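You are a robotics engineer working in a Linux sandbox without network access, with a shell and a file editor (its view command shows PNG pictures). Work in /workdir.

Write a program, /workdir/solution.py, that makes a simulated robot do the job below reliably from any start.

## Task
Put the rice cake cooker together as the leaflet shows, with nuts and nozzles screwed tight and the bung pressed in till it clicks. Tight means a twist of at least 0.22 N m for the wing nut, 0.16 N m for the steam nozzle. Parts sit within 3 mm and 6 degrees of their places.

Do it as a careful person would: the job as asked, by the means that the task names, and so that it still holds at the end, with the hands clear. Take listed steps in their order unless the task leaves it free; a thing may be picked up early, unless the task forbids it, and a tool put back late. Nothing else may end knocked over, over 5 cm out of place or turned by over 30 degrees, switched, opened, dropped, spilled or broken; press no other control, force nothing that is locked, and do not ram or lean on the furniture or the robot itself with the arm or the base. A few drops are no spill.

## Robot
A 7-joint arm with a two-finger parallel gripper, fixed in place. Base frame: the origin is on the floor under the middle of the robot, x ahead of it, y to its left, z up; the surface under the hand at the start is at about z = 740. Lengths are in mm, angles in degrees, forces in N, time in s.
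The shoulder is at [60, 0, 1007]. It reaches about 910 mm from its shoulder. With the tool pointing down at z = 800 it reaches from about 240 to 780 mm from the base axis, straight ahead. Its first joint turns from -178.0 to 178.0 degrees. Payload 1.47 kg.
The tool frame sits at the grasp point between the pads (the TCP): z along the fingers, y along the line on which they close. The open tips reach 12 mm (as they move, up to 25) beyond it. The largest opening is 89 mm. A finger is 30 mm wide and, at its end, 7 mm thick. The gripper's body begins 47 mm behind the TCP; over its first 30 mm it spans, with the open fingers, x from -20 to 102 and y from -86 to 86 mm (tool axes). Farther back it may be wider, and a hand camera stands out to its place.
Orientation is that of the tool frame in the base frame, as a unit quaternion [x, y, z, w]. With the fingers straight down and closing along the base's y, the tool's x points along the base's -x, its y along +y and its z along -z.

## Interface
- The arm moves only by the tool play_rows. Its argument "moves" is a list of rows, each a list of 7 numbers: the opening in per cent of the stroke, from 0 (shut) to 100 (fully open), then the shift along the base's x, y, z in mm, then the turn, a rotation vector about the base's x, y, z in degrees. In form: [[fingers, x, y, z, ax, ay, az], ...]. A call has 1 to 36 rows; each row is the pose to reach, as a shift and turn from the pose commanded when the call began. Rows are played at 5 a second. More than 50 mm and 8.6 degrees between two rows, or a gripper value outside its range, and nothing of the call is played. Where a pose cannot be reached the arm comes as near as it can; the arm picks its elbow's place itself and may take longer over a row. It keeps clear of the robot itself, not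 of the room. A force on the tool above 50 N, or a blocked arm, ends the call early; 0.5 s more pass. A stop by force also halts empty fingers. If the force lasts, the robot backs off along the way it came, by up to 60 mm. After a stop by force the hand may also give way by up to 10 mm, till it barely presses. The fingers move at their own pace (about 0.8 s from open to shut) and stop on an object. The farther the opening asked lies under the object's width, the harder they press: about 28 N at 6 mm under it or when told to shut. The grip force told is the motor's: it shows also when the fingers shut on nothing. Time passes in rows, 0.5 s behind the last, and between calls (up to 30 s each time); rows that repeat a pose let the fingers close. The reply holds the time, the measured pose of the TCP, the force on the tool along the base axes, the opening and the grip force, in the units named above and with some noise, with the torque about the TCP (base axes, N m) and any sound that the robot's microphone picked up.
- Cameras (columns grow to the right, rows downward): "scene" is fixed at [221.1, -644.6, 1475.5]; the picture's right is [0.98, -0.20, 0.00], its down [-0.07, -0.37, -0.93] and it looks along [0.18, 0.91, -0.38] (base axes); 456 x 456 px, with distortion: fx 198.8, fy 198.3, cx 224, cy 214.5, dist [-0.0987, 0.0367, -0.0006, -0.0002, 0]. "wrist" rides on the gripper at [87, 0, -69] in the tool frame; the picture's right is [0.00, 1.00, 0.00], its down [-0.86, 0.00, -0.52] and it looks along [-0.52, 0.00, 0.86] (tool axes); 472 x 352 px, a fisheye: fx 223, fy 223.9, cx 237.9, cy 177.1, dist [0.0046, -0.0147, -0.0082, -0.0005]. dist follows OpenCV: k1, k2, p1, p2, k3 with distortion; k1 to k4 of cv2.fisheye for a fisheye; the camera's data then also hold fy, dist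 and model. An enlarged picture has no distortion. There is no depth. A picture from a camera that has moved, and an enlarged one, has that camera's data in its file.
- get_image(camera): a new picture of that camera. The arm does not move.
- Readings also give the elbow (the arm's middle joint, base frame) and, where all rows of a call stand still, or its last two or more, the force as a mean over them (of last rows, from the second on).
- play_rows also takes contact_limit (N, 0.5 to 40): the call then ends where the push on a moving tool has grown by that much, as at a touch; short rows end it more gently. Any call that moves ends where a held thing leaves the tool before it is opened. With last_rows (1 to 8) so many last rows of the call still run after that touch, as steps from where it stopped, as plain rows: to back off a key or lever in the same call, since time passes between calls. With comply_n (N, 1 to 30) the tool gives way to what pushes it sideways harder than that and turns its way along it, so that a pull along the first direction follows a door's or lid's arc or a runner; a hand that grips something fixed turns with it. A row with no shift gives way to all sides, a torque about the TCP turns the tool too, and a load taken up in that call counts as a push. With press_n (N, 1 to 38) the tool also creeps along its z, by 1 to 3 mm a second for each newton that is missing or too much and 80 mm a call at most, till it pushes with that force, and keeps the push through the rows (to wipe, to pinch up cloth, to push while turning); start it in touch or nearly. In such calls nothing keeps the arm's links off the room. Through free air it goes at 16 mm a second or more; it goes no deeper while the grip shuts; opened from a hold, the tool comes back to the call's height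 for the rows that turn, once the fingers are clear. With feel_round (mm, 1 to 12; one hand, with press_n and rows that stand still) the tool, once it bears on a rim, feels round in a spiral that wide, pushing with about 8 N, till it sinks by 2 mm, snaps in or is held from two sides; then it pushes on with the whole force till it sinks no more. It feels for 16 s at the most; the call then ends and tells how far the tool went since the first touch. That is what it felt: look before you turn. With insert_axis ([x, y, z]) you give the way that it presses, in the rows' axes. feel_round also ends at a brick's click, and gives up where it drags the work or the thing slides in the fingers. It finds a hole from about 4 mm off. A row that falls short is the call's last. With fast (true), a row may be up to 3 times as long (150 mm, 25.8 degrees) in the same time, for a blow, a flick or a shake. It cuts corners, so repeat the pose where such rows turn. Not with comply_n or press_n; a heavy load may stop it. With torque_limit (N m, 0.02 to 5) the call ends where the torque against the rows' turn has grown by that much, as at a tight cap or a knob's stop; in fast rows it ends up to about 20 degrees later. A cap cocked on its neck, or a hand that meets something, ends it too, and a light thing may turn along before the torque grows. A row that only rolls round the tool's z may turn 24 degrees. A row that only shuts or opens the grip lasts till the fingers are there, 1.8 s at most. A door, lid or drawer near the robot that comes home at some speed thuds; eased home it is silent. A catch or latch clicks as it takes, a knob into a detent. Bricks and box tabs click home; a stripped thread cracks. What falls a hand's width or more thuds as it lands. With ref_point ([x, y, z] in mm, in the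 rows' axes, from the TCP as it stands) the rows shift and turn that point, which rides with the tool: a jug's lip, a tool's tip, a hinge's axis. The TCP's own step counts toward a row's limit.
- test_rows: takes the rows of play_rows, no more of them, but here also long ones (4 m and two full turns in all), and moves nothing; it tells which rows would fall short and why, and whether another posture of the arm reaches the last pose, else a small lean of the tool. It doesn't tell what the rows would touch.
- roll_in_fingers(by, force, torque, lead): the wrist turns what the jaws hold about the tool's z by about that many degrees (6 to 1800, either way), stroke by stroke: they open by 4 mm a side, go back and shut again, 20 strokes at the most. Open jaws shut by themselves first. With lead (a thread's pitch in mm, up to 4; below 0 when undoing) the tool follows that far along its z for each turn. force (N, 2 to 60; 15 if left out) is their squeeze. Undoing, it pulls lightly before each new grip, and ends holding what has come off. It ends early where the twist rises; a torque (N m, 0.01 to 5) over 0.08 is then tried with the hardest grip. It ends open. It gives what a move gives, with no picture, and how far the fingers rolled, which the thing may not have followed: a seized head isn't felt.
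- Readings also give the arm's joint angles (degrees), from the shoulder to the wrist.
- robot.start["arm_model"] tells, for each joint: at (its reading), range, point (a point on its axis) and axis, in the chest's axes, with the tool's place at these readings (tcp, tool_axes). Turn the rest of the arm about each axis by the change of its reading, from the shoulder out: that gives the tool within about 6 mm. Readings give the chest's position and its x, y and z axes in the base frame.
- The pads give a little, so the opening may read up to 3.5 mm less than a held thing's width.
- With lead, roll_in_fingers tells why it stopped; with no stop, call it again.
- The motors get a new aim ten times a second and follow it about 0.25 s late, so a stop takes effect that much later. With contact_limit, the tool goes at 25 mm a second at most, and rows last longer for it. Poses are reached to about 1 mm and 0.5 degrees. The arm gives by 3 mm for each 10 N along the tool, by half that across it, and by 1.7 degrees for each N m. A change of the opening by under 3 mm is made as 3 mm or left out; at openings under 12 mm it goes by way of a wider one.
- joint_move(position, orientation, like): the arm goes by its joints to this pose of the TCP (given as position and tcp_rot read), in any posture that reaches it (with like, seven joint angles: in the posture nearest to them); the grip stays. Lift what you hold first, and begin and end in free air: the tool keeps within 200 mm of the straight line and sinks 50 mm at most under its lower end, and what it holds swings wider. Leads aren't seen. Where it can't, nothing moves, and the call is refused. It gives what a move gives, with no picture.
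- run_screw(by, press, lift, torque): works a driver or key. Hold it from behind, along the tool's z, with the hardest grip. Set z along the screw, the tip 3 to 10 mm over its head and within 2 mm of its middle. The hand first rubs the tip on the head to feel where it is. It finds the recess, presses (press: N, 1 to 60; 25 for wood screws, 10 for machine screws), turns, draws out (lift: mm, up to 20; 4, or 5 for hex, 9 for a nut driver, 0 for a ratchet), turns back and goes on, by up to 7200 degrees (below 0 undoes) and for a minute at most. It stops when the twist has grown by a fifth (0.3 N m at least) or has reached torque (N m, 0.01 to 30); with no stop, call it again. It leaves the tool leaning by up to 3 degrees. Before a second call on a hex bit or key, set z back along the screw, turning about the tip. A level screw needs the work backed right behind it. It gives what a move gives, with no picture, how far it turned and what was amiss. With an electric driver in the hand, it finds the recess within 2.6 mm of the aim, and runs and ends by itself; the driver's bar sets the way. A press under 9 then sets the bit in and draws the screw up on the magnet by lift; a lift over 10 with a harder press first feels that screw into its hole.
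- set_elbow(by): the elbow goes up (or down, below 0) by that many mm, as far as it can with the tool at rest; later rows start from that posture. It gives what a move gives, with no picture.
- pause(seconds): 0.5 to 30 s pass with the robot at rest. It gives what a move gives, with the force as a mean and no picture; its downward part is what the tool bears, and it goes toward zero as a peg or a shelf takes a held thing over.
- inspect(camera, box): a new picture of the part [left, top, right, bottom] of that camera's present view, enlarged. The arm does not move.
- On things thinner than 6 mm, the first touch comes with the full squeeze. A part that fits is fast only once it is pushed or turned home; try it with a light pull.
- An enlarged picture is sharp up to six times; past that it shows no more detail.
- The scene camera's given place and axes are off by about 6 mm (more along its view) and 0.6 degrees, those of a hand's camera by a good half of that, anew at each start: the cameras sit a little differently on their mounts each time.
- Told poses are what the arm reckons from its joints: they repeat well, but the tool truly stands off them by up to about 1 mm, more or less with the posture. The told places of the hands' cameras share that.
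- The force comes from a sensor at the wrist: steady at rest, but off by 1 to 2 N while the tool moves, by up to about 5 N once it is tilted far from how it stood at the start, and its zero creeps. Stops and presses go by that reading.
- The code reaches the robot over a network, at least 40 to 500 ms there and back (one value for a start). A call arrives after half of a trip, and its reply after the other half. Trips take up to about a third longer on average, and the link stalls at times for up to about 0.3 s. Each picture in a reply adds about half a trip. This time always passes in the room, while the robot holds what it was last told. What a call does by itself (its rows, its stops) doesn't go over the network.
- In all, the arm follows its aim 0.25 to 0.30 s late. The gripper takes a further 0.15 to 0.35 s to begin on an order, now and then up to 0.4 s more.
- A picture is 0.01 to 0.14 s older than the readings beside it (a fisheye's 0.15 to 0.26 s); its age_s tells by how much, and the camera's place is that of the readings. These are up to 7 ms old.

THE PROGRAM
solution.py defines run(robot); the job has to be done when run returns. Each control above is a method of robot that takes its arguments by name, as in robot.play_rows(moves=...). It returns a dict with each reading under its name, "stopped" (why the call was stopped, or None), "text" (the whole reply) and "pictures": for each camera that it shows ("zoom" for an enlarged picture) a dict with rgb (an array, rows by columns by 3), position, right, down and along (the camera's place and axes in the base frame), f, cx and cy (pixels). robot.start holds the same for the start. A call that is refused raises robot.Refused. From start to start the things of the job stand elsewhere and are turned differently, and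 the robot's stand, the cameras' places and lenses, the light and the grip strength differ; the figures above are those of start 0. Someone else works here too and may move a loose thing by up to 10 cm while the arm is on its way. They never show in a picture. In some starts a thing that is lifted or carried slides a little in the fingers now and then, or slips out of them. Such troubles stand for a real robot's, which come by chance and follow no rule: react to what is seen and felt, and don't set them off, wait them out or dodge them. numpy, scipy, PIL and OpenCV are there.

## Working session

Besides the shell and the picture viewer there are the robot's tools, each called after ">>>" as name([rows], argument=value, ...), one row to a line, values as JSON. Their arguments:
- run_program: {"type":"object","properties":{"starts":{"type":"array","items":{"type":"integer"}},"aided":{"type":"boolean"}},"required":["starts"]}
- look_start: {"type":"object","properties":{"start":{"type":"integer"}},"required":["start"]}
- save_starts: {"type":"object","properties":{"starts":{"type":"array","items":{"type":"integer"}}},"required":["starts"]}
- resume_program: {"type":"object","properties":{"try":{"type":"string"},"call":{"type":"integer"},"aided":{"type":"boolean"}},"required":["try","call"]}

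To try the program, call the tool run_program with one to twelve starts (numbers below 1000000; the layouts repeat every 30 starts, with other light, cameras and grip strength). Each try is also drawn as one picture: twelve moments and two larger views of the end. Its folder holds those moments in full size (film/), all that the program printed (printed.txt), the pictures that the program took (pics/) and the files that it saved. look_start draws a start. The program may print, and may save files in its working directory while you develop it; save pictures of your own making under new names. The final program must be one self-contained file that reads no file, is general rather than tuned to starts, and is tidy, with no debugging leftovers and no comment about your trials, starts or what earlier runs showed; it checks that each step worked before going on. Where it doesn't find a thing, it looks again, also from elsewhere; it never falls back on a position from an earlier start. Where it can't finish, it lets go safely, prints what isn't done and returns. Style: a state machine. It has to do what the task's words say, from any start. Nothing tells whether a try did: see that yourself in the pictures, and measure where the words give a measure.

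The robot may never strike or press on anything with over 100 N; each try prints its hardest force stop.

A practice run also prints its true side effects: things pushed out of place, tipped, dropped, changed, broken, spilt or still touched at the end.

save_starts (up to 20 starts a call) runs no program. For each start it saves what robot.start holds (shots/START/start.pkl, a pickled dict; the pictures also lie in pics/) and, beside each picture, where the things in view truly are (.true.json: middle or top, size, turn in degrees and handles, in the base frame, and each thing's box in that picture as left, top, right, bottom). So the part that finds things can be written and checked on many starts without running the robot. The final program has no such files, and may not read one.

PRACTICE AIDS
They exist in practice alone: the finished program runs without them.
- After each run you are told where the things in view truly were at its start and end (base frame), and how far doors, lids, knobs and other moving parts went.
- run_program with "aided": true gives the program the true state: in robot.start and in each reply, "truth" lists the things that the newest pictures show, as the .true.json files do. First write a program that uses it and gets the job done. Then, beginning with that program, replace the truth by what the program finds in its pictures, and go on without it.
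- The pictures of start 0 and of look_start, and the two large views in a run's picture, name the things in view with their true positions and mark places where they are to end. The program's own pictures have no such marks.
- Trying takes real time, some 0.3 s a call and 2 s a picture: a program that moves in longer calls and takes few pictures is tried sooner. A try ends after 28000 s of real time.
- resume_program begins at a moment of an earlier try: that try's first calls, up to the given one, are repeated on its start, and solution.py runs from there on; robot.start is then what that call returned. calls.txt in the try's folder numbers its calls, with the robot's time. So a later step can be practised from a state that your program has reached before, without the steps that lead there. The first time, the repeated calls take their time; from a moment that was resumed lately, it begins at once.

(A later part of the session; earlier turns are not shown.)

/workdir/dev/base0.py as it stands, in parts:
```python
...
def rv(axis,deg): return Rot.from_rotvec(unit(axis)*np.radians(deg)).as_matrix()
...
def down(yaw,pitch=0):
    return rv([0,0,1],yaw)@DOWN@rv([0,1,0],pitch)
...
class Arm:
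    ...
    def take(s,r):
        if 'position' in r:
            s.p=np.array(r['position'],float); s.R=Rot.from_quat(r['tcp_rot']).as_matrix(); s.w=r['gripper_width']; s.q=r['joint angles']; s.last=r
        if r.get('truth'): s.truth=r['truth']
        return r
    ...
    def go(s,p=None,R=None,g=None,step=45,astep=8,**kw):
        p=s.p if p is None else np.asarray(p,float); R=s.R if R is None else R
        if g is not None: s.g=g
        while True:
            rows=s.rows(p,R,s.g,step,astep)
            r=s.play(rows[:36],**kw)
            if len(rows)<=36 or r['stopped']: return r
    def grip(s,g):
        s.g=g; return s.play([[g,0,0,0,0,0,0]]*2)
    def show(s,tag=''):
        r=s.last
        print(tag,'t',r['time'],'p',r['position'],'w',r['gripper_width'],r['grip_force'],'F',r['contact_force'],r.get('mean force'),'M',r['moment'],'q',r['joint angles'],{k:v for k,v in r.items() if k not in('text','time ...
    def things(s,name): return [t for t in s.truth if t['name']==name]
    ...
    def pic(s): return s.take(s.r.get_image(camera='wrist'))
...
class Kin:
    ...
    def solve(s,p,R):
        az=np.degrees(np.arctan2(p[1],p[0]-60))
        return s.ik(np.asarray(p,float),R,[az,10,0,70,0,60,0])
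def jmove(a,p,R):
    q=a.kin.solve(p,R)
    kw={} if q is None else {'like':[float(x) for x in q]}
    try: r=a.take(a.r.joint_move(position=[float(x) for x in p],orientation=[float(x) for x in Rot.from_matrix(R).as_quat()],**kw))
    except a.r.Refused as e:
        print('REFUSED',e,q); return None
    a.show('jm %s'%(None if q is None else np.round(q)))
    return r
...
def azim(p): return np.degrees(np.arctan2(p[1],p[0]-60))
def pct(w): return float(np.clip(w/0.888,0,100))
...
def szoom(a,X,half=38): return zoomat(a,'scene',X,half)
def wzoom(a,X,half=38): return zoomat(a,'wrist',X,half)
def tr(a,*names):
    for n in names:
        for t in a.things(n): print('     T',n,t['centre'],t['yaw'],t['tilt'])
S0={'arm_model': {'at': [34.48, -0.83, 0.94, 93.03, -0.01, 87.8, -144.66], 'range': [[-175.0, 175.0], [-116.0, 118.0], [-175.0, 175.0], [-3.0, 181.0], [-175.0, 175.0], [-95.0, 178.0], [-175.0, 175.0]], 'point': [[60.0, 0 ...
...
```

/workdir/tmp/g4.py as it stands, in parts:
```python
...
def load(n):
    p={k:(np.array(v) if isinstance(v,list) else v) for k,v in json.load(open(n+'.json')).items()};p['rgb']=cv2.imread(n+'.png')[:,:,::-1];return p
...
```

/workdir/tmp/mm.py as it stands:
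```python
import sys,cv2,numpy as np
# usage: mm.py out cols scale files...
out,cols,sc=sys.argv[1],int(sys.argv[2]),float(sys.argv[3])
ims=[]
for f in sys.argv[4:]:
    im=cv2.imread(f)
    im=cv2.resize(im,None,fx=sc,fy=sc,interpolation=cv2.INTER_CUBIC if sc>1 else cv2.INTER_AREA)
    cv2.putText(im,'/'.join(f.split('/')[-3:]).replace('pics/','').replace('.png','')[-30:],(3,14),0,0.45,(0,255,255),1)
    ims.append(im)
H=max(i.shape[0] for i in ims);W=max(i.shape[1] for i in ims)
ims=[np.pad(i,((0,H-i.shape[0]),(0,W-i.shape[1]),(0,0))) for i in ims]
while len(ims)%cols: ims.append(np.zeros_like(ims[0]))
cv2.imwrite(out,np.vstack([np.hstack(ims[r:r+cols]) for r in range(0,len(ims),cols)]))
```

```bash
cd /workdir && for i in 4 5 6 7 8; do echo "#### e$i"; cat dev/e$i.py; done; tail -30 runs/013_start0/calls.txt; cat runs/013_start0/printed.txt | cut -c1-220
```

```text
#### e4
def run(robot):
    a=Arm(robot); a.kin=Kin(S0); a.g=30
    D=np.array([532.45,438.67,0]); Da=-41.14; L=np.array([396.75,722.4,0]); La=-57.95
    az=azim(L); R=tilt(az,32); a.grip(pct(40))
    jmove(a,L+[0,0,880],R); a.go(L+[0,0,800]); a.go(); a.go(L+[0,0,775],contact_limit=3); a.show('dome'); a.pic()
    z=a.p[2]; a.go(L+[0,0,z+1.0]); a.grip(0); a.show('grip'); szoom(a,L+[0,0,770],20)
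    a.go(L+[0,0,z+60],step=20); robot.pause(seconds=1); a.show('lift'); a.pic(); tr(a,'cooker lid')
    R2=rv([0,0,1],Da-La)@R
    a.go(L*.9+[0,0,z+150],step=25); a.go(D+[0,0,z+150],R2,step=25,astep=4); a.go(D+[0,0,z+124],R2);  a.go(D+[0,0,z+124],R2); a.show('over'); a.pic(); tr(a,'cooker lid'); szoom(a,D+[0,0,850],25)
    for s in (-1,1): wzoom(a,D+rv([0,0,1],Da)@[0,100*s,860])
    a.go(D+[0,0,z+100],R2,contact_limit=4); a.show('down'); a.pic(); tr(a,'cooker lid','cooker drum'); szoom(a,D+[0,0,850],25)
#### e5
def run(robot):
    a=Arm(robot); a.kin=Kin(S0)
    D=np.array([532.45,438.67,0]); Da=-41.14
    a.grip(pct(40)); a.go(a.p+[0,0,100]); tr(a,'cooker lid')
    # nut
    az=-16-90; u=hz(az); G=np.array([291.5,427,748.5])+u*4.2
    R=lying_R(az,17); g=np.array([2.5,0,24-5.0]); p=G-R@g
    a.g=pct(56); jmove(a,p+[0,0,200],R); a.go(p+[0,0,30]); a.go(p+[0,0,8]); wzoom(a,G,45); a.go(p,contact_limit=3); a.show('at'); a.grip(0); a.show('grip'); wzoom(a,G,45)
    a.go(p+[0,0,200]); wzoom(a,a.p+a.R@g,45); tr(a,'wing nut')
    S=np.array([720,130,757.]); R2=tilt(azim(S),62); p=S-R2@g
    jmove(a,p+[0,0,120],R2); a.go(p+[0,0,15]); a.go(p-[0,0,4],contact_limit=3); a.show('set'); print(p); szoom(a,S,25); wzoom(a,S,45); tr(a,'wing nut')
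    a.grip(pct(56)); wzoom(a,S,45); a.go(p+[0,0,120]); a.pic(); tr(a,'wing nut')
    # nozzle
    az=-58; u=hz(az); ax=u*np.cos(.2)-Z*np.sin(.2); B=np.array([339,382,750.])-ax*20; B[2]=752.7
    R=lying_R(az,19); A=B+u*26; A[2]=740.5; p=A-R@[15,0,25]; g=R.T@(B-p); print('g',g)
    a.g=pct(42); jmove(a,p+[0,0,200],R); a.go(p+[0,0,30]); a.go(p+[0,0,8]); wzoom(a,B,45); a.go(p,contact_limit=3); a.show('at'); a.grip(0); a.show('grip'); wzoom(a,B,45)
    a.go(p+[0,0,200]); wzoom(a,a.p+a.R@g,45); tr(a,'steam nozzle')
    S=np.array([690,60,744.6]); R2=tilt(azim(S),62); p=S-R2@g
    jmove(a,p+[0,0,120],R2); a.go(p+[0,0,15]); a.go(p-[0,0,4],contact_limit=3); a.show('set'); print(p); szoom(a,S,25); wzoom(a,S,45); tr(a,'steam nozzle')
    a.grip(pct(42)); wzoom(a,S,45); a.go(p+[0,0,120]); a.pic(); tr(a,'steam nozzle')
#### e6
def run(robot):
    a=Arm(robot); a.kin=Kin(S0); a.g=0
    g=np.array([-13.55,0,21.93])
    S=np.array([690,60,744.6]); R2=tilt(azim(S),62); p=S-R2@g
    q1=a.kin.solve(p+[0,0,120],R2); q0=np.array(a.q)
    for t in np.linspace(0,1,6): print(np.round(a.kin.fk(q0+t*(q1-q0))[0]))
    print(robot.test_rows(moves=[[0,*map(float,p+[0,0,120]-a.p),*map(float,np.degrees(Rot.from_matrix(R2@a.R.T).as_rotvec()))]])['text'])
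    if jmove(a,p+[0,0,200],R2) is None:
        jmove(a,p+[0,0,150],tilt(azim(S),20))
        if jmove(a,p+[0,0,120],R2) is None:
            a.go(p+[0,0,120],R2); a.show()
    a.go(p+[0,0,15]); a.go(p-[0,0,4],contact_limit=3); a.show('set'); print(p); szoom(a,S,25); wzoom(a,S+[0,0,15],55); tr(a,'steam nozzle')
    a.grip(pct(42)); wzoom(a,S+[0,0,15],55); a.go(p+[0,0,120]); a.pic(); tr(a,'steam nozzle')
#### e7
def run(robot):
    a=Arm(robot); a.kin=Kin(S0); a.g=pct(42)
    D=np.array([532.45,438.67,0]); Da=-41.14
    N=np.array([718.2,128.3,0]); R=down(102+180)
    a.go(a.p+[0,0,60]); jmove(a,N+[0,0,920],tilt(azim(N),20)); jmove(a,N+[0,0,900],R); a.grip(pct(32)); a.go(N+[0,0,790]); a.go(N+[0,0,790]); wzoom(a,N+[0,0,750],40); a.go(N+[0,0,768]); a.grip(0); a.show('grip'); wzoom(a,N+[0,0,750],40)
    a.go(N+[0,0,960]); tr(a,'wing nut')
    T=D+rv([0,0,1],Da)@[0,-100,0]; R=down(azim(T)+180+165)
    jmove(a,T+[0,0,960],R); a.go(T+[0,0,895]); a.go(T+[0,0,892]); a.go(T+[0,0,892]); wzoom(a,T+[0,0,862],40); tr(a,'wing nut'); szoom(a,T+[0,0,862],12)
    a.go(T+[0,0,870],contact_limit=3); a.show('touch'); wzoom(a,T+[0,0,862],40); tr(a,'wing nut'); szoom(a,T+[0,0,862],12)
    for k in range(3):
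        a.play([[0,0,0,0,0,0,-10*(i+1)] for i in range(10)],press_n=5,torque_limit=.15); a.show('turn'); print(a.last['text'].split('\n')[0]); wzoom(a,T+[0,0,862],40); tr(a,'wing nut')
    szoom(a,T+[0,0,862],12)
#### e8
def run(robot):
    a=Arm(robot); a.kin=Kin(S0); a.g=0
    D=np.array([532.45,438.67,0]); Da=-41.14
    T=D+rv([0,0,1],Da)@[0,-100,0]
    for k in range(4):
        r=a.take(robot.roll_in_fingers(by=720,force=30,torque=0.3,lead=1.25)); a.show('roll'); wzoom(a,T+[0,0,862],50); tr(a,'wing nut','cooker drum','cooker lid')
    szoom(a,T+[0,0,862],12)
159 258.6 s play_rows
160 263.4 s play_rows
161 266.9 s play_rows
162 272.2 s play_rows
163 276.5 s play_rows
164 281.1 s play_rows
165 283.8 s play_rows
166 288.6 s play_rows
167 291.8 s play_rows
168 296.1 s play_rows
169 299.2 s play_rows
170 303.6 s play_rows
171 306.2 s play_rows
172 306.5 s get_image
173 308.4 s play_rows
174 310.1 s play_rows
175 311.8 s play_rows
176 313.5 s play_rows
177 315.2 s play_rows
178 316.9 s play_rows
179 318.6 s play_rows
180 320.3 s play_rows
181 322.0 s play_rows
182 323.7 s play_rows
183 325.4 s play_rows
184 327.0 s play_rows
185 328.7 s play_rows
186 330.4 s play_rows
187 330.8 s get_image
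188 331.3 s inspect
regrip 231.8 4 [466.8, 362.8, 883.7] 16.8 [-0.39, -0.05, 0.1] [0.01, -0.01, 0.0] 86.9 [467.0, 362.0, 869.0] -92.0 [531.0, 440.0, 800.0] -2
turn 235.3 8 [466.9, 363.1, 882.6] 16.8 [-0.4, 0.2, 0.3] [0.01, 0.08, 0.0] -93.2 [467.0, 362.0, 868.0] 88.0 [531.0, 440.0, 800.0] -27
regrip 239.9 12 [467.0, 362.9, 882.4] 16.8 [-0.44, -0.05, 0.33] [0.0, 0.0, 0.0] 86.8 [468.0, 362.0, 868.0] 88.0 [531.0, 440.0, 800.0] -1
turn 242.7 15 [467.2, 362.5, 882.0] 16.8 [-0.1, 0.0, 0.2] [-0.02, 0.04, 0.01] -93.6 [468.0, 362.0, 868.0] -92.0 [531.0, 440.0, 800.0] -29
regrip 247.1 18 [467.1, 362.6, 882.5] 16.8 [-0.13, -0.15, 0.22] [0.01, 0.03, -0.02] 86.9 [468.0, 362.0, 868.0] -92.0 [531.0, 440.0, 800.0] -2
turn 250.5 23 [467.3, 362.5, 881.9] 16.8 [-0.1, 0.1, 0.2] [-0.02, 0.03, 0.01] -93.1 [468.0, 362.0, 867.0] 88.0 [531.0, 440.0, 800.0] -27
regrip 255.1 26 [467.2, 362.6, 881.8] 16.8 [0.09, -0.16, 0.17] [0.02, 0.06, 0.0] 86.9 [468.0, 362.0, 867.0] 88.0 [531.0, 440.0, 800.0] -1
turn 258.6 31 [467.4, 362.8, 881.0] 16.8 [-0.3, 0.2, 0.4] [-0.01, -0.01, 0.01] -93.1 [468.0, 362.0, 866.0] -92.0 [531.0, 440.0, 800.0] -28
regrip 263.4 34 [467.4, 362.6, 880.7] 16.8 [-0.12, -0.09, 0.24] [0.02, 0.0, 0.01] 86.9 [468.0, 362.0, 866.0] -92.0 [531.0, 440.0, 800.0] -3
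turn 266.9 39 [467.2, 363.1, 879.9] 16.8 [0.3, 0.0, 0.4] [0.01, 0.06, 0.04] -93.2 [468.0, 362.0, 866.0] 88.0 [531.0, 440.0, 800.0] -27
regrip 272.2 43 [466.8, 363.1, 880.4] 16.8 [0.01, -0.1, 0.31] [0.03, 0.01, -0.01] 86.8 [468.0, 363.0, 866.0] 88.0 [531.0, 440.0, 800.0] -1
turn 276.5 50 [467.0, 363.1, 879.8] 16.8 [-0.1, -0.2, 0.2] [0.04, 0.03, -0.01] -93.2 [468.0, 363.0, 865.0] -92.0 [531.0, 440.0, 800.0] -28
regrip 281.1 54 [466.5, 363.1, 879.2] 16.8 [-0.61, 0.0, 0.11] [0.0, -0.01, 0.04] 87.0 [467.0, 363.0, 865.0] -92.0 [531.0, 440.0, 800.0] -2
turn 283.8 58 [467.5, 363.1, 878.7] 16.8 [0.6, 3.3, 0.0] [0.04, 0.01, 0.04] -93.4 [468.0, 362.0, 865.0] 88.0 [531.0, 440.0, 800.0] -27
regrip 288.6 63 [466.5, 363.1, 879.3] 16.8 [-0.05, -0.22, 0.11] [0.03, 0.03, 0.01] 86.6 [467.0, 363.0, 865.0] 87.0 [531.0, 440.0, 800.0] 0
turn 291.8 68 [467.2, 363.6, 878.6] 16.8 [0.3, 3.3, 0.1] [0.09, 0.01, 0.03] -93.4 [468.0, 363.0, 864.0] -93.0 [531.0, 440.0, 800.0] -28
regrip 296.1 73 [466.4, 362.7, 878.6] 16.8 [-0.14, -0.18, -0.07] [0.02, 0.04, 0.02] 86.9 [467.0, 363.0, 864.0] -93.0 [531.0, 441.0, 800.0] -2
turn 299.2 78 [467.5, 363.8, 878.0] 16.8 [0.7, 3.0, 0.0] [0.05, 0.02, 0.08] -93.1 [468.0, 362.0, 863.0] 87.0 [531.0, 440.0, 800.0] -26
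regrip 303.6 82 [467.2, 362.4, 878.1] 16.8 [-0.34, -0.29, 0.3] [0.0, 0.02, 0.03] 87.0 [468.0, 363.0, 863.0] 87.0 [531.0, 441.0, 800.0] 0
   stopped: stopped in row 5: the torque grew by the amount asked; the commanded pose is now the measured one
turn 306.2 86 [466.2, 362.9, 877.8] 16.8 [-1.0, -0.2, 0.2] [0.04, 0.02, -0.07] 24.2 [468.0, 363.0, 863.0] 25.0 [531.0, 441.0, 800.0] -10
slow 308.4 89 [466.2, 362.9, 877.8] 16.8 [-0.33, -0.26, 0.08] [0.05, -0.01, 0.05] 20.6 [468.0, 363.0, 863.0] 21.0 [531.0, 441.0, 800.0] -10
slow 310.1 91 [466.2, 363.0, 877.8] 16.8 [-0.04, 0.04, 0.01] [0.01, 0.01, 0.05] 16.8 [468.0, 363.0, 863.0] 17.0 [531.0, 441.0, 800.0] -10
slow 311.8 93 [466.1, 363.1, 877.8] 16.8 [0.02, 0.06, 0.02] [-0.04, -0.01, 0.04] 12.7 [468.0, 363.0, 863.0] 13.0 [531.0, 441.0, 800.0] -11
slow 313.5 95 [466.1, 363.2, 877.8] 16.8 [0.0, 0.03, 0.27] [0.0, 0.0, 0.05] 8.8 [468.0, 363.0, 863.0] 9.0 [531.0, 441.0, 800.0] -11
slow 315.2 97 [466.1, 363.4, 877.8] 16.8 [0.01, 0.01, 0.11] [0.04, 0.01, 0.05] 4.8 [468.0, 363.0, 863.0] 5.0 [531.0, 441.0, 800.0] -12
slow 316.9 100 [466.0, 363.3, 877.7] 16.8 [-0.16, 0.12, 0.35] [-0.07, 0.02, 0.05] 0.8 [468.0, 363.0, 863.0] 2.0 [531.0, 441.0, 800.0] -12
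slow 318.6 102 [466.0, 363.4, 877.7] 16.8 [0.16, 0.04, 0.38] [0.0, 0.03, 0.04] -3.3 [468.0, 363.0, 863.0] -3.0 [531.0, 441.0, 800.0] -13
slow 320.3 104 [466.0, 363.7, 877.6] 16.8 [1.26, 2.42, 0.33] [-0.08, 0.0, 0.05] -7.5 [468.0, 363.0, 863.0] -6.0 [531.0, 441.0, 800.0] -13
slow 322.0 106 [466.0, 363.8, 877.6] 16.8 [1.4, 2.28, 0.31] [0.05, -0.01, 0.06] -11.4 [468.0, 363.0, 863.0] -10.0 [531.0, 441.0, 800.0] -14
slow 323.7 109 [465.9, 363.8, 877.6] 16.8 [1.59, 2.69, 0.09] [-0.01, -0.02, 0.05] -15.3 [468.0, 363.0, 863.0] -13.0 [531.0, 441.0, 800.0] -14
slow 325.4 111 [465.7, 364.0, 877.6] 16.8 [-0.76, 2.3, 0.33] [0.16, -0.04, 0.06] -19.2 [468.0, 363.0, 863.0] -14.0 [531.0, 441.0, 800.0] -15
slow 327.0 114 [466.1, 363.8, 877.6] 16.8 [1.25, 3.12, 0.16] [0.03, 0.03, 0.05] -23.2 [468.0, 363.0, 863.0] -14.0 [531.0, 441.0, 800.0] -15
slow 328.7 116 [465.9, 364.1, 877.6] 16.5 [-0.8, 2.58, 0.29] [0.03, 0.01, 0.03] -27.4 [468.0, 363.0, 863.0] -15.0 [531.0, 441.0, 800.0] -16
slow 330.4 119 [466.3, 363.9, 877.6] 16.5 [0.85, 2.96, 0.21] [0.01, -0.02, -0.01] -31.1 [468.0, 363.0, 863.0] -15.0 [531.0, 441.0, 800.0] -16
     T wing nut [468.0, 363.0, 863.0] -15.0 0
     T wing nut [570.0, 175.0, 748.0] 125.0 90
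     T cooker drum [531.0, 441.0, 800.0] -41.0 0
     T cooker lid [533.0, 439.0, 867.0] -41.0 3
```

View /workdir/start0/pics/000_wrist.png

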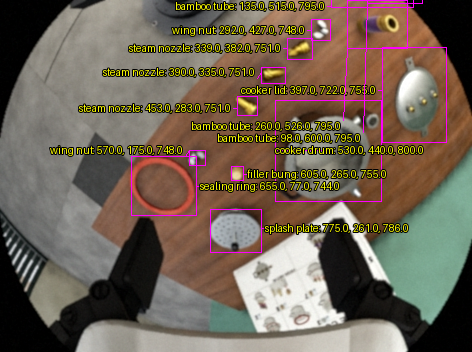

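```bash
cd /workdir && cat start0/pics/000_scene.true.json 2>/dev/null | head -50; ls shots/0 shots/0/pics; python3 -c "
import json
for c in ['scene','wrist']:
    import glob
    for f in glob.glob('shots/0/**/*%s*.true.json'%c,recursive=True):
        print(f)
        d=json.load(open(f))
        for t in (d if isinstance(d,list) else d.get('things',d)): print(t)
"
```

```text
shots/0:
pics
start.pkl

shots/0/pics:
000_scene.json
000_scene.png
000_scene.true.json
000_wrist.json
000_wrist.png
000_wrist.true.json
shots/0/pics/000_scene.true.json
{'name': 'cooker drum', 'centre': [530.0, 440.0, 800.0], 'size': [246.0, 220.0, 119.0], 'yaw': -41.0, 'tilt': 0, 'foot_top_z': [740.0, 859.0], 'box': [223, 233, 259, 261]}
{'name': 'splash plate', 'centre': [775.0, 261.0, 786.0], 'size': [130.0, 130.0, 93.0], 'yaw': 54.0, 'tilt': 0, 'foot_top_z': [740.0, 833.0], 'box': [275, 252, 298, 271]}
{'name': 'sealing ring', 'centre': [655.0, 77.0, 744.0], 'size': [170.0, 170.0, 8.0], 'yaw': 140.0, 'tilt': 0, 'foot_top_z': [740.0, 748.0], 'box': [264, 278, 298, 303]}
{'name': 'cooker lid', 'centre': [397.0, 722.0, 755.0], 'size': [172.0, 224.0, 30.0], 'yaw': -58.0, 'tilt': 0, 'foot_top_z': [740.0, 770.0], 'box': [201, 231, 225, 242]}
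{'name': 'bamboo tube', 'centre': [135.0, 515.0, 795.0], 'size': [31.0, 29.0, 110.0], 'yaw': -98.0, 'tilt': 0, 'foot_top_z': [740.0, 850.0], 'box': [175, 239, 181, 256]}
{'name': 'bamboo tube', 'centre': [260.0, 526.0, 795.0], 'size': [31.0, 29.0, 110.0], 'yaw': -170.0, 'tilt': 0, 'foot_top_z': [740.0, 850.0], 'box': [194, 236, 199, 253]}
{'name': 'bamboo tube', 'centre': [98.0, 600.0, 795.0], 'size': [31.0, 29.0, 110.0], 'yaw': -29.0, 'tilt': 0, 'foot_top_z': [740.0, 850.0], 'box': [170, 233, 175, 250]}
{'name': 'wing nut', 'centre': [292.0, 427.0, 748.0], 'size': [40.0, 17.0, 23.0], 'yaw': -16.0, 'tilt': 90, 'foot_top_z': [740.0, 757.0]}
{'name': 'wing nut', 'centre': [570.0, 175.0, 748.0], 'size': [40.0, 17.0, 23.0], 'yaw': 125.0, 'tilt': 90, 'foot_top_z': [740.0, 757.0]}
{'name': 'steam nozzle', 'centre': [453.0, 283.0, 751.0], 'size': [26.0, 26.0, 40.0], 'yaw': -125.0, 'tilt': 102, 'foot_top_z': [734.0, 768.0], 'box': [231, 264, 237, 272]}
{'name': 'steam nozzle', 'centre': [390.0, 335.0, 751.0], 'size': [26.0, 26.0, 40.0], 'yaw': 158.0, 'tilt': 101, 'foot_top_z': [732.0, 771.0]}
{'name': 'steam nozzle', 'centre': [339.0, 382.0, 751.0], 'size': [26.0, 26.0, 40.0], 'yaw': -58.0, 'tilt': 102, 'foot_top_z': [734.0, 768.0], 'box': [209, 258, 215, 264]}
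{'name': 'filler bung', 'centre': [605.0, 265.0, 755.0], 'size': [26.0, 26.0, 30.0], 'yaw': 169.0, 'tilt': 0, 'foot_top_z': [740.0, 770.0]}
shots/0/pics/000_wrist.true.json
{'name': 'cooker drum', 'centre': [530.0, 440.0, 800.0], 'size': [246.0, 220.0, 119.0], 'yaw': -41.0, 'tilt': 0, 'foot_top_z': [740.0, 859.0], 'box': [275, 100, 381, 201]}
{'name': 'splash plate', 'centre': [775.0, 261.0, 786.0], 'size': [130.0, 130.0, 93.0], 'yaw': 54.0, 'tilt': 0, 'foot_top_z': [740.0, 833.0], 'box': [210, 209, 261, 252]}
{'name': 'sealing ring', 'centre': [655.0, 77.0, 744.0], 'size': [170.0, 170.0, 8.0], 'yaw': 140.0, 'tilt': 0, 'foot_top_z': [740.0, 748.0], 'box': [131, 156, 196, 215]}
{'name': 'cooker lid', 'centre': [397.0, 722.0, 755.0], 'size': [172.0, 224.0, 30.0], 'yaw': -58.0, 'tilt': 0, 'foot_top_z': [740.0, 770.0], 'box': [382, 47, 446, 142]}
{'name': 'bamboo tube', 'centre': [135.0, 515.0, 795.0], 'size': [31.0, 29.0, 110.0], 'yaw': -98.0, 'tilt': 0, 'foot_top_z': [740.0, 850.0], 'box': [331, -54, 413, 7]}
{'name': 'bamboo tube', 'centre': [260.0, 526.0, 795.0], 'size': [31.0, 29.0, 110.0], 'yaw': -170.0, 'tilt': 0, 'foot_top_z': [740.0, 850.0], 'box': [347, 0, 407, 48]}
{'name': 'bamboo tube', 'centre': [98.0, 600.0, 795.0], 'size': [31.0, 29.0, 110.0], 'yaw': -29.0, 'tilt': 0, 'foot_top_z': [740.0, 850.0], 'box': [367, -41, 422, 3]}
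{'name': 'wing nut', 'centre': [292.0, 427.0, 748.0], 'size': [40.0, 17.0, 23.0], 'yaw': -16.0, 'tilt': 90, 'foot_top_z': [740.0, 757.0], 'box': [311, 19, 330, 40]}
{'name': 'wing nut', 'centre': [570.0, 175.0, 748.0], 'size': [40.0, 17.0, 23.0], 'yaw': 125.0, 'tilt': 90, 'foot_top_z': [740.0, 757.0], 'box': [189, 150, 205, 165]}
{'name': 'steam nozzle', 'centre': [453.0, 283.0, 751.0], 'size': [26.0, 26.0, 40.0], 'yaw': -125.0, 'tilt': 102, 'foot_top_z': [734.0, 768.0], 'box': [237, 96, 257, 115]}
{'name': 'steam nozzle', 'centre': [390.0, 335.0, 751.0], 'size': [26.0, 26.0, 40.0], 'yaw': 158.0, 'tilt': 101, 'foot_top_z': [732.0, 771.0], 'box': [261, 67, 285, 83]}
{'name': 'steam nozzle', 'centre': [339.0, 382.0, 751.0], 'size': [26.0, 26.0, 40.0], 'yaw': -58.0, 'tilt': 102, 'foot_top_z': [734.0, 768.0], 'box': [287, 38, 312, 59]}
{'name': 'filler bung', 'centre': [605.0, 265.0, 755.0], 'size': [26.0, 26.0, 30.0], 'yaw': 169.0, 'tilt': 0, 'foot_top_z': [740.0, 770.0], 'box': [231, 166, 243, 180]}
```

```bash
cd /workdir && cat runs/014_start0/printed.txt | cut -c1-250; cat > tmp/reach.py <<'E'
exec(open('/workdir/dev/base0.py').read())
import json,glob
for s in range(20):
    st=pickle.load(open(f'shots/{s}/start.pkl','rb'))
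    T={}
    for c in('scene','wrist'):
        for t in json.load(open(f'shots/{s}/pics/000_{c}.true.json')): T[(t['name'],tuple(t['centre']))]=t
    k=Kin(st)
    d=[t for t in T.values() if t['name']=='cooker drum'][0]
    R=rv([0,0,1],d['yaw']);c=np.array(d['centre'])+R@[3.2,0,0]
    o=[]
    for n,v,z in(('s+',[0,100,0],887),('s-',[0,-100,0],887),('fill',[-112,0,0],880),('b+',[50,0,0],925),('b-',[-50,0,0],925),('t+',[50,0,0],1030),('t-',[-50,0,0],1030)):
        p=c+R@v;p[2]=z
        q=k.solve(p,down(azim(p)+180))
        o.append('%s %d%s'%(n,np.hypot(p[0]-60,p[1]),'' if q is not None else '!!'))
    print(s,np.round(c[:2]),d['yaw'],round(d['yaw']-azim(c)),o,st['chest position'])
k=Kin(S0)
for z in (760,800,850,887,925,980,1030,1080,1130):
    lo,hi=400,900
    for i in range(10):
        m=(lo+hi)/2
        if k.solve(np.array([60+m,0,z]),down(180)) is None: hi=m
        else: lo=m
    print(z,lo)
E
python3 tmp/reach.py
```

```text
up 335.3 [466.6, 363.0, 881.8] 16.8 27.9 [0.36, 0.25, 0.22] [0.04, -0.01, 0.0] -15.3 [468.0, 362.0, 863.0] -14.0 [([533.0, 439.0, 867.0], 3)]
slow 337.6 [466.6, 363.1, 881.8] 16.8 27.8 [0.24, 0.21, 0.53] [0.01, 0.01, 0.03] -20.1 [468.0, 362.0, 863.0] -19.0 [([533.0, 438.0, 867.0], 3)]
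slow 339.2 [466.6, 363.1, 881.8] 16.8 28.1 [-0.13, 0.05, 0.17] [0.02, -0.04, 0.04] -25.5 [468.0, 362.0, 863.0] -25.0 [([533.0, 438.0, 868.0], 3)]
slow 341.0 [466.7, 363.2, 881.8] 16.8 27.3 [0.07, -0.1, 0.34] [0.04, 0.02, 0.04] -30.1 [468.0, 362.0, 863.0] -29.0 [([532.0, 438.0, 868.0], 3)]
slow 342.7 [466.7, 363.3, 881.8] 16.8 28.2 [0.25, -0.18, 0.4] [0.03, 0.0, 0.04] -35.4 [468.0, 362.0, 863.0] -34.0 [([532.0, 438.0, 868.0], 3)]
slow 344.5 [466.7, 363.3, 881.7] 16.8 28.0 [-0.02, -0.04, 0.53] [0.04, -0.01, 0.05] -40.2 [468.0, 362.0, 863.0] -39.0 [([532.0, 438.0, 868.0], 4)]
slow 346.2 [466.7, 363.4, 881.7] 16.8 28.1 [0.22, 0.19, 0.4] [0.0, 0.02, 0.04] -45.4 [468.0, 362.0, 863.0] -44.0 [([532.0, 438.0, 868.0], 4)]
slow 347.9 [466.8, 363.4, 881.7] 16.8 27.8 [0.12, 0.06, 0.53] [0.03, 0.02, 0.04] -50.1 [468.0, 363.0, 863.0] -49.0 [([532.0, 438.0, 868.0], 4)]
slow 349.6 [466.8, 363.4, 881.7] 16.8 28.0 [1.4, 2.01, 0.33] [-0.03, -0.02, 0.05] -55.4 [468.0, 362.0, 863.0] -54.0 [([532.0, 438.0, 869.0], 4)]
slow 351.3 [466.8, 363.4, 881.7] 16.8 28.0 [2.01, 1.88, 0.52] [0.01, 0.05, 0.05] -60.1 [468.0, 362.0, 863.0] -59.0 [([532.0, 438.0, 869.0], 4)]
slow 353.0 [466.8, 363.3, 881.7] 16.8 28.5 [2.53, 2.77, 0.32] [0.04, -0.02, 0.05] -65.5 [468.0, 362.0, 863.0] -63.0 [([532.0, 438.0, 869.0], 4)]
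slow 354.7 [466.5, 363.4, 881.7] 16.8 27.8 [2.82, 2.37, 0.3] [0.0, -0.05, 0.05] -70.2 [467.0, 362.0, 863.0] -65.0 [([532.0, 438.0, 869.0], 4)]
slow 356.4 [466.7, 363.1, 881.7] 16.8 28.0 [0.31, 0.26, 0.59] [0.0, -0.02, 0.04] -75.5 [467.0, 362.0, 863.0] -66.0 [([532.0, 438.0, 869.0], 4)]
slow 358.1 [466.7, 362.8, 881.7] 16.5 27.9 [-0.15, -0.52, 0.51] [0.02, 0.0, 0.01] -80.3 [467.0, 362.0, 863.0] -66.0 [([532.0, 438.0, 869.0], 4)]
slow 359.8 [466.7, 363.3, 881.7] 15.9 27.7 [0.51, 0.33, 0.59] [-0.01, 0.01, 0.0] -85.4 [467.0, 362.0, 863.0] -66.0 [([532.0, 438.0, 869.0], 4)]
slow 361.5 [466.7, 363.2, 881.6] 15.9 28.4 [0.01, 0.03, 0.49] [0.02, -0.01, 0.04] -90.3 [467.0, 363.0, 863.0] -70.0 [([532.0, 438.0, 869.0], 4)]
slow 363.1 [465.3, 364.5, 881.8] 15.9 27.9 [-1.6, 1.56, 0.49] [0.0, 0.01, 0.5] -94.5 [466.0, 364.0, 863.0] -73.0 [([532.0, 438.0, 870.0], 4)]Traceback (most recent call last):
  File "/workdir/tmp/reach.py", line 7, in <module>
    for t in json.load(open(f'shots/{s}/pics/000_{c}.true.json')): T[(t['name'],tuple(t['centre']))]=t
                                                                      ~^^^^^^^^
TypeError: string indices must be integers, not 'str'
```

```bash
cd /workdir && head -c 600 shots/0/pics/000_scene.true.json; sed -i "s/for t in json.load(open(f'shots\/{s}\/pics\/000_{c}.true.json')):/for t in json.load(open(f'shots\/{s}\/pics\/000_{c}.true.json'))['things']:/" tmp/reach.py; python3 tmp/reach.py
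```

```text
{"time_s": 0.0, "things": [{"name": "cooker drum", "centre": [530.0, 440.0, 800.0], "size": [246.0, 220.0, 119.0], "yaw": -41.0, "tilt": 0, "foot_top_z": [740.0, 859.0], "box": [223, 233, 259, 261]}, {"name": "splash plate", "centre": [775.0, 261.0, 786.0], "size": [130.0, 130.0, 93.0], "yaw": 54.0, "tilt": 0, "foot_top_z": [740.0, 833.0], "box": [275, 252, 298, 271]}, {"name": "sealing ring", "centre": [655.0, 77.0, 744.0], "size": [170.0, 170.0, 8.0], "yaw": 140.0, "tilt": 0, "foot_top_z": [740.0, 748.0], "box": [264, 278, 298, 303]}, {"name": "cooker lid", "centre": [397.0, 722.0, 755.0], "0 [532. 438.] -41.0 -84 ['s+ 743!!', 's- 544', 'fill 641', 'b+ 651', 'b- 640', 't+ 651', 't- 640'] [0.1, 0.0, 1006.9]
1 [507.  43.] -95.0 -100 ['s+ 547', 's- 350', 'fill 481', 'b+ 442', 'b- 460', 't+ 442', 't- 460'] [0.2, 0.0, 1007.1]
2 [347. 488.] -45.0 -105 ['s+ 663', 's- 469', 'fill 603', 'b+ 555', 'b- 580', 't+ 555', 't- 580'] [0.1, 0.0, 1007.0]
3 [463. 390.] -47.0 -91 ['s+ 660', 's- 460', 'fill 573', 'b+ 562', 'b- 563', 't+ 562', 't- 563'] [0.1, -0.1, 1007.1]
4 [467. 123.] -179.0 -196 ['s+ 409', 's- 462', 'fill 533', 'b+ 377', 'b- 473', 't+ 377', 't- 473'] [-0.1, 0.0, 1007.0]
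5 [334. 410.] -45.0 -101 ['s+ 591', 's- 395', 'fill 526', 'b+ 485', 'b- 505', 't+ 485', 't- 505'] [-0.1, 0.0, 1006.9]
6 [402. 477.] -138.0 -192 ['s+ 573', 's- 615', 'fill 696', 'b+ 537', 'b- 635', 't+ 537', 't- 635'] [0.0, -0.0, 1006.8]
7 [ 338. -350.] -134.0 -82 ['s+ 546', 's- 348', 'fill 446', 'b+ 456', 'b- 443', 't+ 456', 't- 443'] [0.0, 0.0, 1007.0]
8 [428. 396.] -55.0 -102 ['s+ 638', 's- 443', 'fill 574', 'b+ 532', 'b- 553', 't+ 532', 't- 553'] [0.0, -0.0, 1007.1]
9 [308. 466.] 137.0 75 ['s+ 432', 's- 625', 'fill 510', 'b+ 542', 'b- 517', 't+ 542', 't- 517'] [0.1, 0.1, 1007.0]
10 [447. 438.] -134.0 -183 ['s+ 588', 's- 596', 'fill 696', 'b+ 534', 'b- 634', 't+ 534', 't- 634'] [0.0, 0.1, 1006.9]
11 [453. 311.] -45.0 -83 ['s+ 600', 's- 402', 'fill 500', 'b+ 509', 'b- 497', 't+ 509', 't- 497'] [-0.1, 0.0, 1007.1]
12 [500. -76.] -88.0 -78 ['s+ 544', 's- 349', 'fill 437', 'b+ 459', 'b- 439', 't+ 459', 't- 439'] [0.1, -0.1, 1007.0]
13 [382. 382.] -45.0 -95 ['s+ 599', 's- 400', 'fill 521', 'b+ 497', 'b- 506', 't+ 497', 't- 506'] [-0.0, 0.0, 1007.0]
14 [400. 487.] -48.0 -103 ['s+ 691', 's- 496', 'fill 628', 'b+ 584', 'b- 606', 't+ 584', 't- 606'] [0.1, 0.1, 1007.1]
15 [490. 100.] -90.0 -103 ['s+ 539', 's- 344', 'fill 479', 'b+ 432', 'b- 455', 't+ 432', 't- 455'] [0.1, 0.1, 1006.9]
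16 [417. 346.] -45.0 -89 ['s+ 597', 's- 397', 'fill 507', 'b+ 500', 'b- 498', 't+ 500', 't- 498'] [-0.0, 0.1, 1007.0]
17 [526. 401.] 40.0 -1 ['s+ 624', 's- 622', 'fill 503', 'b+ 665', 'b- 565', 't+ 665', 't- 565'] [-0.1, -0.0, 1007.1]
18 [434.  56.] -99.0 -107 ['s+ 474', 's- 284', 'fill 425', 'b+ 366', 'b- 396', 't+ 366', 't- 396'] [-0.0, -0.0, 1007.2]
19 [405. 474.] -45.0 -99 ['s+ 685', 's- 487', 'fill 613', 'b+ 580', 'b- 596', 't+ 580', 't- 596'] [-0.1, -0.1, 1007.0]
760 725.1953125
800 723.73046875
850 718.84765625
887 712.5
925 703.7109375
980 686.62109375
1030 666.11328125
1080 640.72265625
1130 609.47265625
```

```bash
cd /workdir
cat > dev/e11.py <<'E'
import time
def run(robot):
    a=Arm(robot); a.kin=Kin(S0); a.g=0
    D=np.array([532.45,438.67,0]); Da=-41.14
    a.grip(pct(30)); a.go(a.p+[0,0,120]); a.go(R=down(azim(a.p)+180))
    jmove(a,np.array([560,60,980]),down(180)); a.pic(); tr(a,'steam nozzle')
    t=[t for t in a.things('steam nozzle') if t['tilt']<5][0]
    N=np.array([*t['centre'][:2],0]); R=down(azim(N)+180)
    a.g=pct(44); a.go(N+[0,0,830],R); a.go(N+[0,0,800],R); wzoom(a,N+[0,0,760],45); a.go(N+[0,0,768],R,contact_limit=4); a.grip(0); a.show('grip'); wzoom(a,N+[0,0,760],45)
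    a.go(N+[0,0,980]); tr(a,'steam nozzle')
    T=D+0; R=down(azim(T)+180+90)
    jmove(a,T+[0,0,980],R); a.go(T+[0,0,915],R); a.go(T+[0,0,912],R); wzoom(a,T+[0,0,885],45); tr(a,'steam nozzle','cooker lid'); szoom(a,T+[0,0,870],14)
    a.go(T+[0,0,880],R,contact_limit=3); a.show('touch'); wzoom(a,T+[0,0,885],45); tr(a,'steam nozzle')
    for k in range(3):
        r=a.take(robot.roll_in_fingers(by=720,force=30,torque=0.2,lead=1.25)); a.show('roll'); print(r['text'][:400]); wzoom(a,T+[0,0,885],45); tr(a,'steam nozzle','cooker drum','cooker lid')
    szoom(a,T+[0,0,870],14)
E
cat dev/base0.py dev/e11.py > solution.py
```

```text
(no output)
```

>>> resume_program(try="013_start0", call=165, aided=true)

```text
start 0: the program ran to its end; ended at 411 s after 26 calls; force stops 0; side effects: none; picture: runs/015_start0/film.png
truly, at the start (base frame, mm): cooker drum middle [530.0, 440.0, 800.0], turned -41.0 degrees; splash plate middle [775.0, 261.0, 786.0], turned 54.0 degrees; sealing ring middle [655.0, 77.0, 744.0], turned 140.0 degrees; cooker lid middle [397.0, 722.0, 755.0], turned -58.0 degrees; bamboo tube middle [135.0, 515.0, 795.0], turned -98.0 degrees; bamboo tube middle [260.0, 526.0, 795.0], turned -170.0 degrees; bamboo tube middle [98.0, 600.0, 795.0], turned -29.0 degrees; wing nut middle [292.0, 427.0, 748.0], turned -16.0 degrees; wing nut middle [570.0, 175.0, 748.0], turned 125.0 degrees; steam nozzle middle [453.0, 283.0, 751.0], turned -125.0 degrees; steam nozzle middle [390.0, 335.0, 751.0], turned 158.0 degrees; steam nozzle middle [339.0, 382.0, 751.0], turned -58.0 degrees; filler bung middle [605.0, 265.0, 755.0], turned 169.0 degrees
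truly, at the end (base frame, mm): cooker drum middle [531.0, 440.0, 800.0], turned -41.0 degrees; sealing ring middle [533.0, 438.0, 844.0], turned -89.0 degrees; cooker lid middle [533.0, 437.0, 863.0], turned -41.0 degrees; bamboo tube middle [135.0, 515.0, 795.0], turned -98.0 degrees; bamboo tube middle [260.0, 526.0, 795.0], turned -170.0 degrees; wing nut middle [468.0, 362.0, 865.0], turned 87.0 degrees; wing nut middle [570.0, 175.0, 748.0], turned 125.0 degrees; steam nozzle middle [453.0, 283.0, 751.0], turned -125.0 degrees; steam nozzle middle [533.0, 437.0, 891.0], turned -32.0 degrees; filler bung middle [605.0, 265.0, 755.0], turned 169.0 degrees; cooker leaflet middle [915.0, 468.0, 873.0], turned -44.0 degrees
 901.0] w 39.3 0.1 F [0.1, -0.2, 0.5] [0.52, -0.08, 0.39] M [0.02, 0.02, 0.0] q [50.3, 38.9, -11.0, 73.4, 7.3, 68.9, 86.4] {'fingers rolled': 720.0, 'strokes': 5}
time: 357.1
position: [532.0, 437.9, 901.0]
tcp_rot: [0.916, -0.402, -0.001, 0.004]
contact_force: [0.1, -0.2, 0.5]
mean force: [0.52, -0.08, 0.39]
moment: [0.02, 0.02, 0.0]
gripper_width: 39.3
grip_force: 0.1
joint angles: [50.3, 38.9, -11.0, 73.4, 7.3, 68.9, 86.4]
elbow: [211.0, 165.9, 1202.9]
chest position: [0.1, 0.0, 1006.9]
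chest axes: [[1.0, 0.0, 0.0], [0.0, 1.0, 0.0], [0.0, 0.0, 1.0]]
fing
     T steam nozzle [453.0, 283.0, 751.0] -125.0 102
     T steam nozzle [390.0, 335.0, 751.0] 158.0 101
     T steam nozzle [532.0, 437.0, 893.0] -49.0 0
     T cooker drum [531.0, 440.0, 800.0] -41.0 0
     T cooker lid [532.0, 437.0, 863.0] -41.0 0
roll t 396.5 p [532.4, 437.6, 899.6] w 38.7 0.0 F [0.0, -0.2, 0.3] [-0.04, -0.02, 0.3] M [0.01, 0.0, 0.0] q [40.8, 38.7, 3.0, 73.3, -2.1, 68.7, 38.0] {'fingers rolled': 344.0, 'strokes': 4}
time: 396.5
position: [532.4, 437.6, 899.6]
tcp_rot: [0.999, 0.052, -0.003, 0.005]
contact_force: [0.0, -0.2, 0.3]
mean force: [-0.04, -0.02, 0.3]
moment: [0.01, 0.0, 0.0]
gripper_width: 38.7
grip_force: 0.0
joint angles: [40.8, 38.7, 3.0, 73.3, -2.1, 68.7, 38.0]
elbow: [228.1, 148.9, 1203.1]
chest position: [0.1, 0.0, 1006.9]
chest axes: [[1.0, 0.0, 0.0], [0.0, 1.0, 0.0], [0.0, 0.0, 1.0]]
fingers
     T steam nozzle [453.0, 283.0, 751.0] -125.0 102
     T steam nozzle [390.0, 335.0, 751.0] 158.0 101
     T steam nozzle [533.0, 437.0, 891.0] -37.0 0
     T cooker drum [531.0, 440.0, 800.0] -41.0 0
     T cooker lid [533.0, 437.0, 863.0] -41.0 0
roll t 409.7 p [532.2, 437.8, 899.6] w 38.7 0.2 F [0.0, -0.1, 0.5] [0.01, 0.0, 0.41] M [0.01, -0.01, 0.0] q [41.1, 38.6, 2.6, 73.3, -1.7, 68.7, 40.9] {'fingers rolled': 1.0, 'strokes': 2}
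time: 409.7
position: [532.2, 437.8, 899.6]
tcp_rot: [1.0, 0.024, -0.004, 0.004]
contact_force: [0.0, -0.1, 0.5]
mean force: [0.01, 0.0, 0.41]
moment: [0.01, -0.01, 0.0]
gripper_width: 38.7
grip_force: 0.2
joint angles: [41.1, 38.6, 2.6, 73.3, -1.7, 68.7, 40.9]
elbow: [226.9, 148.9, 1203.0]
chest position: [0.1, 0.0, 1006.9]
chest axes: [[1.0, 0.0, 0.0], [0.0, 1.0, 0.0], [0.0, 0.0, 1.0]]
fingers r
     T steam nozzle [453.0, 283.0, 751.0] -125.0 102
     T steam nozzle [390.0, 335.0, 751.0] 158.0 101
     T steam nozzle [533.0, 437.0, 891.0] -32.0 0
     T cooker drum [531.0, 440.0, 800.0] -41.0 0
     T cooker lid [533.0, 437.0, 863.0] -41.0 0
```

```bash
cd /workdir && cat runs/015_start0/printed.txt | grep -v -E '^(time|position|tcp_rot|contact|mean|moment|gripp|grip_|joint|elbow|chest)' | cut -c1-330; ls runs/015_start0/pics/*.png; python3 tmp/mm.py tmp/a.png 4 0.8 runs/015_start0/pics/*zoom.png
```

```text
jm [  7.   6.  -0. 108.   0.  66.   7.] t 293.6 p [560.2, 58.6, 980.3] w 30.0 0.1 F [0.3, -0.6, 0.2] None M [0.08, 0.04, 0.0] q [6.2, 5.9, 0.5, 107.7, 0.0, 66.3, 6.4] {}
     T steam nozzle [453.0, 283.0, 751.0] -125.0 102
     T steam nozzle [390.0, 335.0, 751.0] 158.0 101
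     T steam nozzle [687.0, 59.0, 760.0] -176.0 0
grip t 301.8 p [688.0, 59.4, 768.3] w 26.1 27.8 F [-0.1, -0.2, 0.3] [-0.06, -0.28, 0.25] M [0.03, -0.01, 0.0] q [4.8, 44.9, 0.7, 85.4, -0.6, 49.8, 0.2] {}
     T steam nozzle [453.0, 283.0, 751.0] -125.0 102
     T steam nozzle [390.0, 335.0, 751.0] 158.0 101
     T steam nozzle [687.0, 58.0, 971.0] -176.0 0
jm [ 42.  37.   1.  63.  -1.  80. -90.] t 307.8 p [532.3, 438.7, 978.7] w 26.1 27.5 F [-0.2, -0.2, -0.4] None M [0.03, -0.03, 0.0] q [41.7, 36.8, 1.9, 63.5, -1.1, 79.7, -89.3] {}
     T steam nozzle [453.0, 283.0, 751.0] -125.0 102
     T steam nozzle [390.0, 335.0, 751.0] 158.0 101
     T steam nozzle [533.0, 439.0, 904.0] -49.0 0
     T cooker lid [534.0, 439.0, 863.0] -41.0 0
   stopped: stopped in row 1: the force on the tool changed by as much as was asked; the commanded pose now lies on the row's line, as far along as the tool got
touch t 313.8 p [531.9, 438.7, 904.6] w 26.1 27.8 F [0.0, 0.0, 0.6] None M [-0.01, 0.01, 0.0] q [41.0, 38.0, 2.7, 73.7, -1.8, 68.4, -89.4] {'stopped in row 1': "the force on the tool changed by as much as was asked; the commanded pose now lies on the row's line, as far along as the tool got"}
     T steam nozzle [453.0, 283.0, 751.0] -125.0 102
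     T steam nozzle [390.0, 335.0, 751.0] 158.0 101
     T steam nozzle [533.0, 438.0, 896.0] -49.0 0
roll t 357.1 p [532.0, 437.9, 901.0] w 39.3 0.1 F [0.1, -0.2, 0.5] [0.52, -0.08, 0.39] M [0.02, 0.02, 0.0] q [50.3, 38.9, -11.0, 73.4, 7.3, 68.9, 86.4] {'fingers rolled': 720.0, 'strokes': 5}
fing
     T steam nozzle [453.0, 283.0, 751.0] -125.0 102
     T steam nozzle [390.0, 335.0, 751.0] 158.0 101
     T steam nozzle [532.0, 437.0, 893.0] -49.0 0
     T cooker drum [531.0, 440.0, 800.0] -41.0 0
     T cooker lid [532.0, 437.0, 863.0] -41.0 0
roll t 396.5 p [532.4, 437.6, 899.6] w 38.7 0.0 F [0.0, -0.2, 0.3] [-0.04, -0.02, 0.3] M [0.01, 0.0, 0.0] q [40.8, 38.7, 3.0, 73.3, -2.1, 68.7, 38.0] {'fingers rolled': 344.0, 'strokes': 4}
fingers
     T steam nozzle [453.0, 283.0, 751.0] -125.0 102
     T steam nozzle [390.0, 335.0, 751.0] 158.0 101
     T steam nozzle [533.0, 437.0, 891.0] -37.0 0
     T cooker drum [531.0, 440.0, 800.0] -41.0 0
     T cooker lid [533.0, 437.0, 863.0] -41.0 0
roll t 409.7 p [532.2, 437.8, 899.6] w 38.7 0.2 F [0.0, -0.1, 0.5] [0.01, 0.0, 0.41] M [0.01, -0.01, 0.0] q [41.1, 38.6, 2.6, 73.3, -1.7, 68.7, 40.9] {'fingers rolled': 1.0, 'strokes': 2}
fingers r
     T steam nozzle [453.0, 283.0, 751.0] -125.0 102
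     T steam nozzle [390.0, 335.0, 751.0] 158.0 101
     T steam nozzle [533.0, 437.0, 891.0] -32.0 0
     T cooker drum [531.0, 440.0, 800.0] -41.0 0
     T cooker lid [533.0, 437.0, 863.0] -41.0 0
runs/015_start0/pics/213_wrist.png
runs/015_start0/pics/216_zoom.png
runs/015_start0/pics/219_zoom.png
runs/015_start0/pics/225_zoom.png
runs/015_start0/pics/226_zoom.png
runs/015_start0/pics/228_zoom.png
runs/015_start0/pics/231_zoom.png
runs/015_start0/pics/234_zoom.png
runs/015_start0/pics/236_zoom.png
runs/015_start0/pics/237_zoom.png
```

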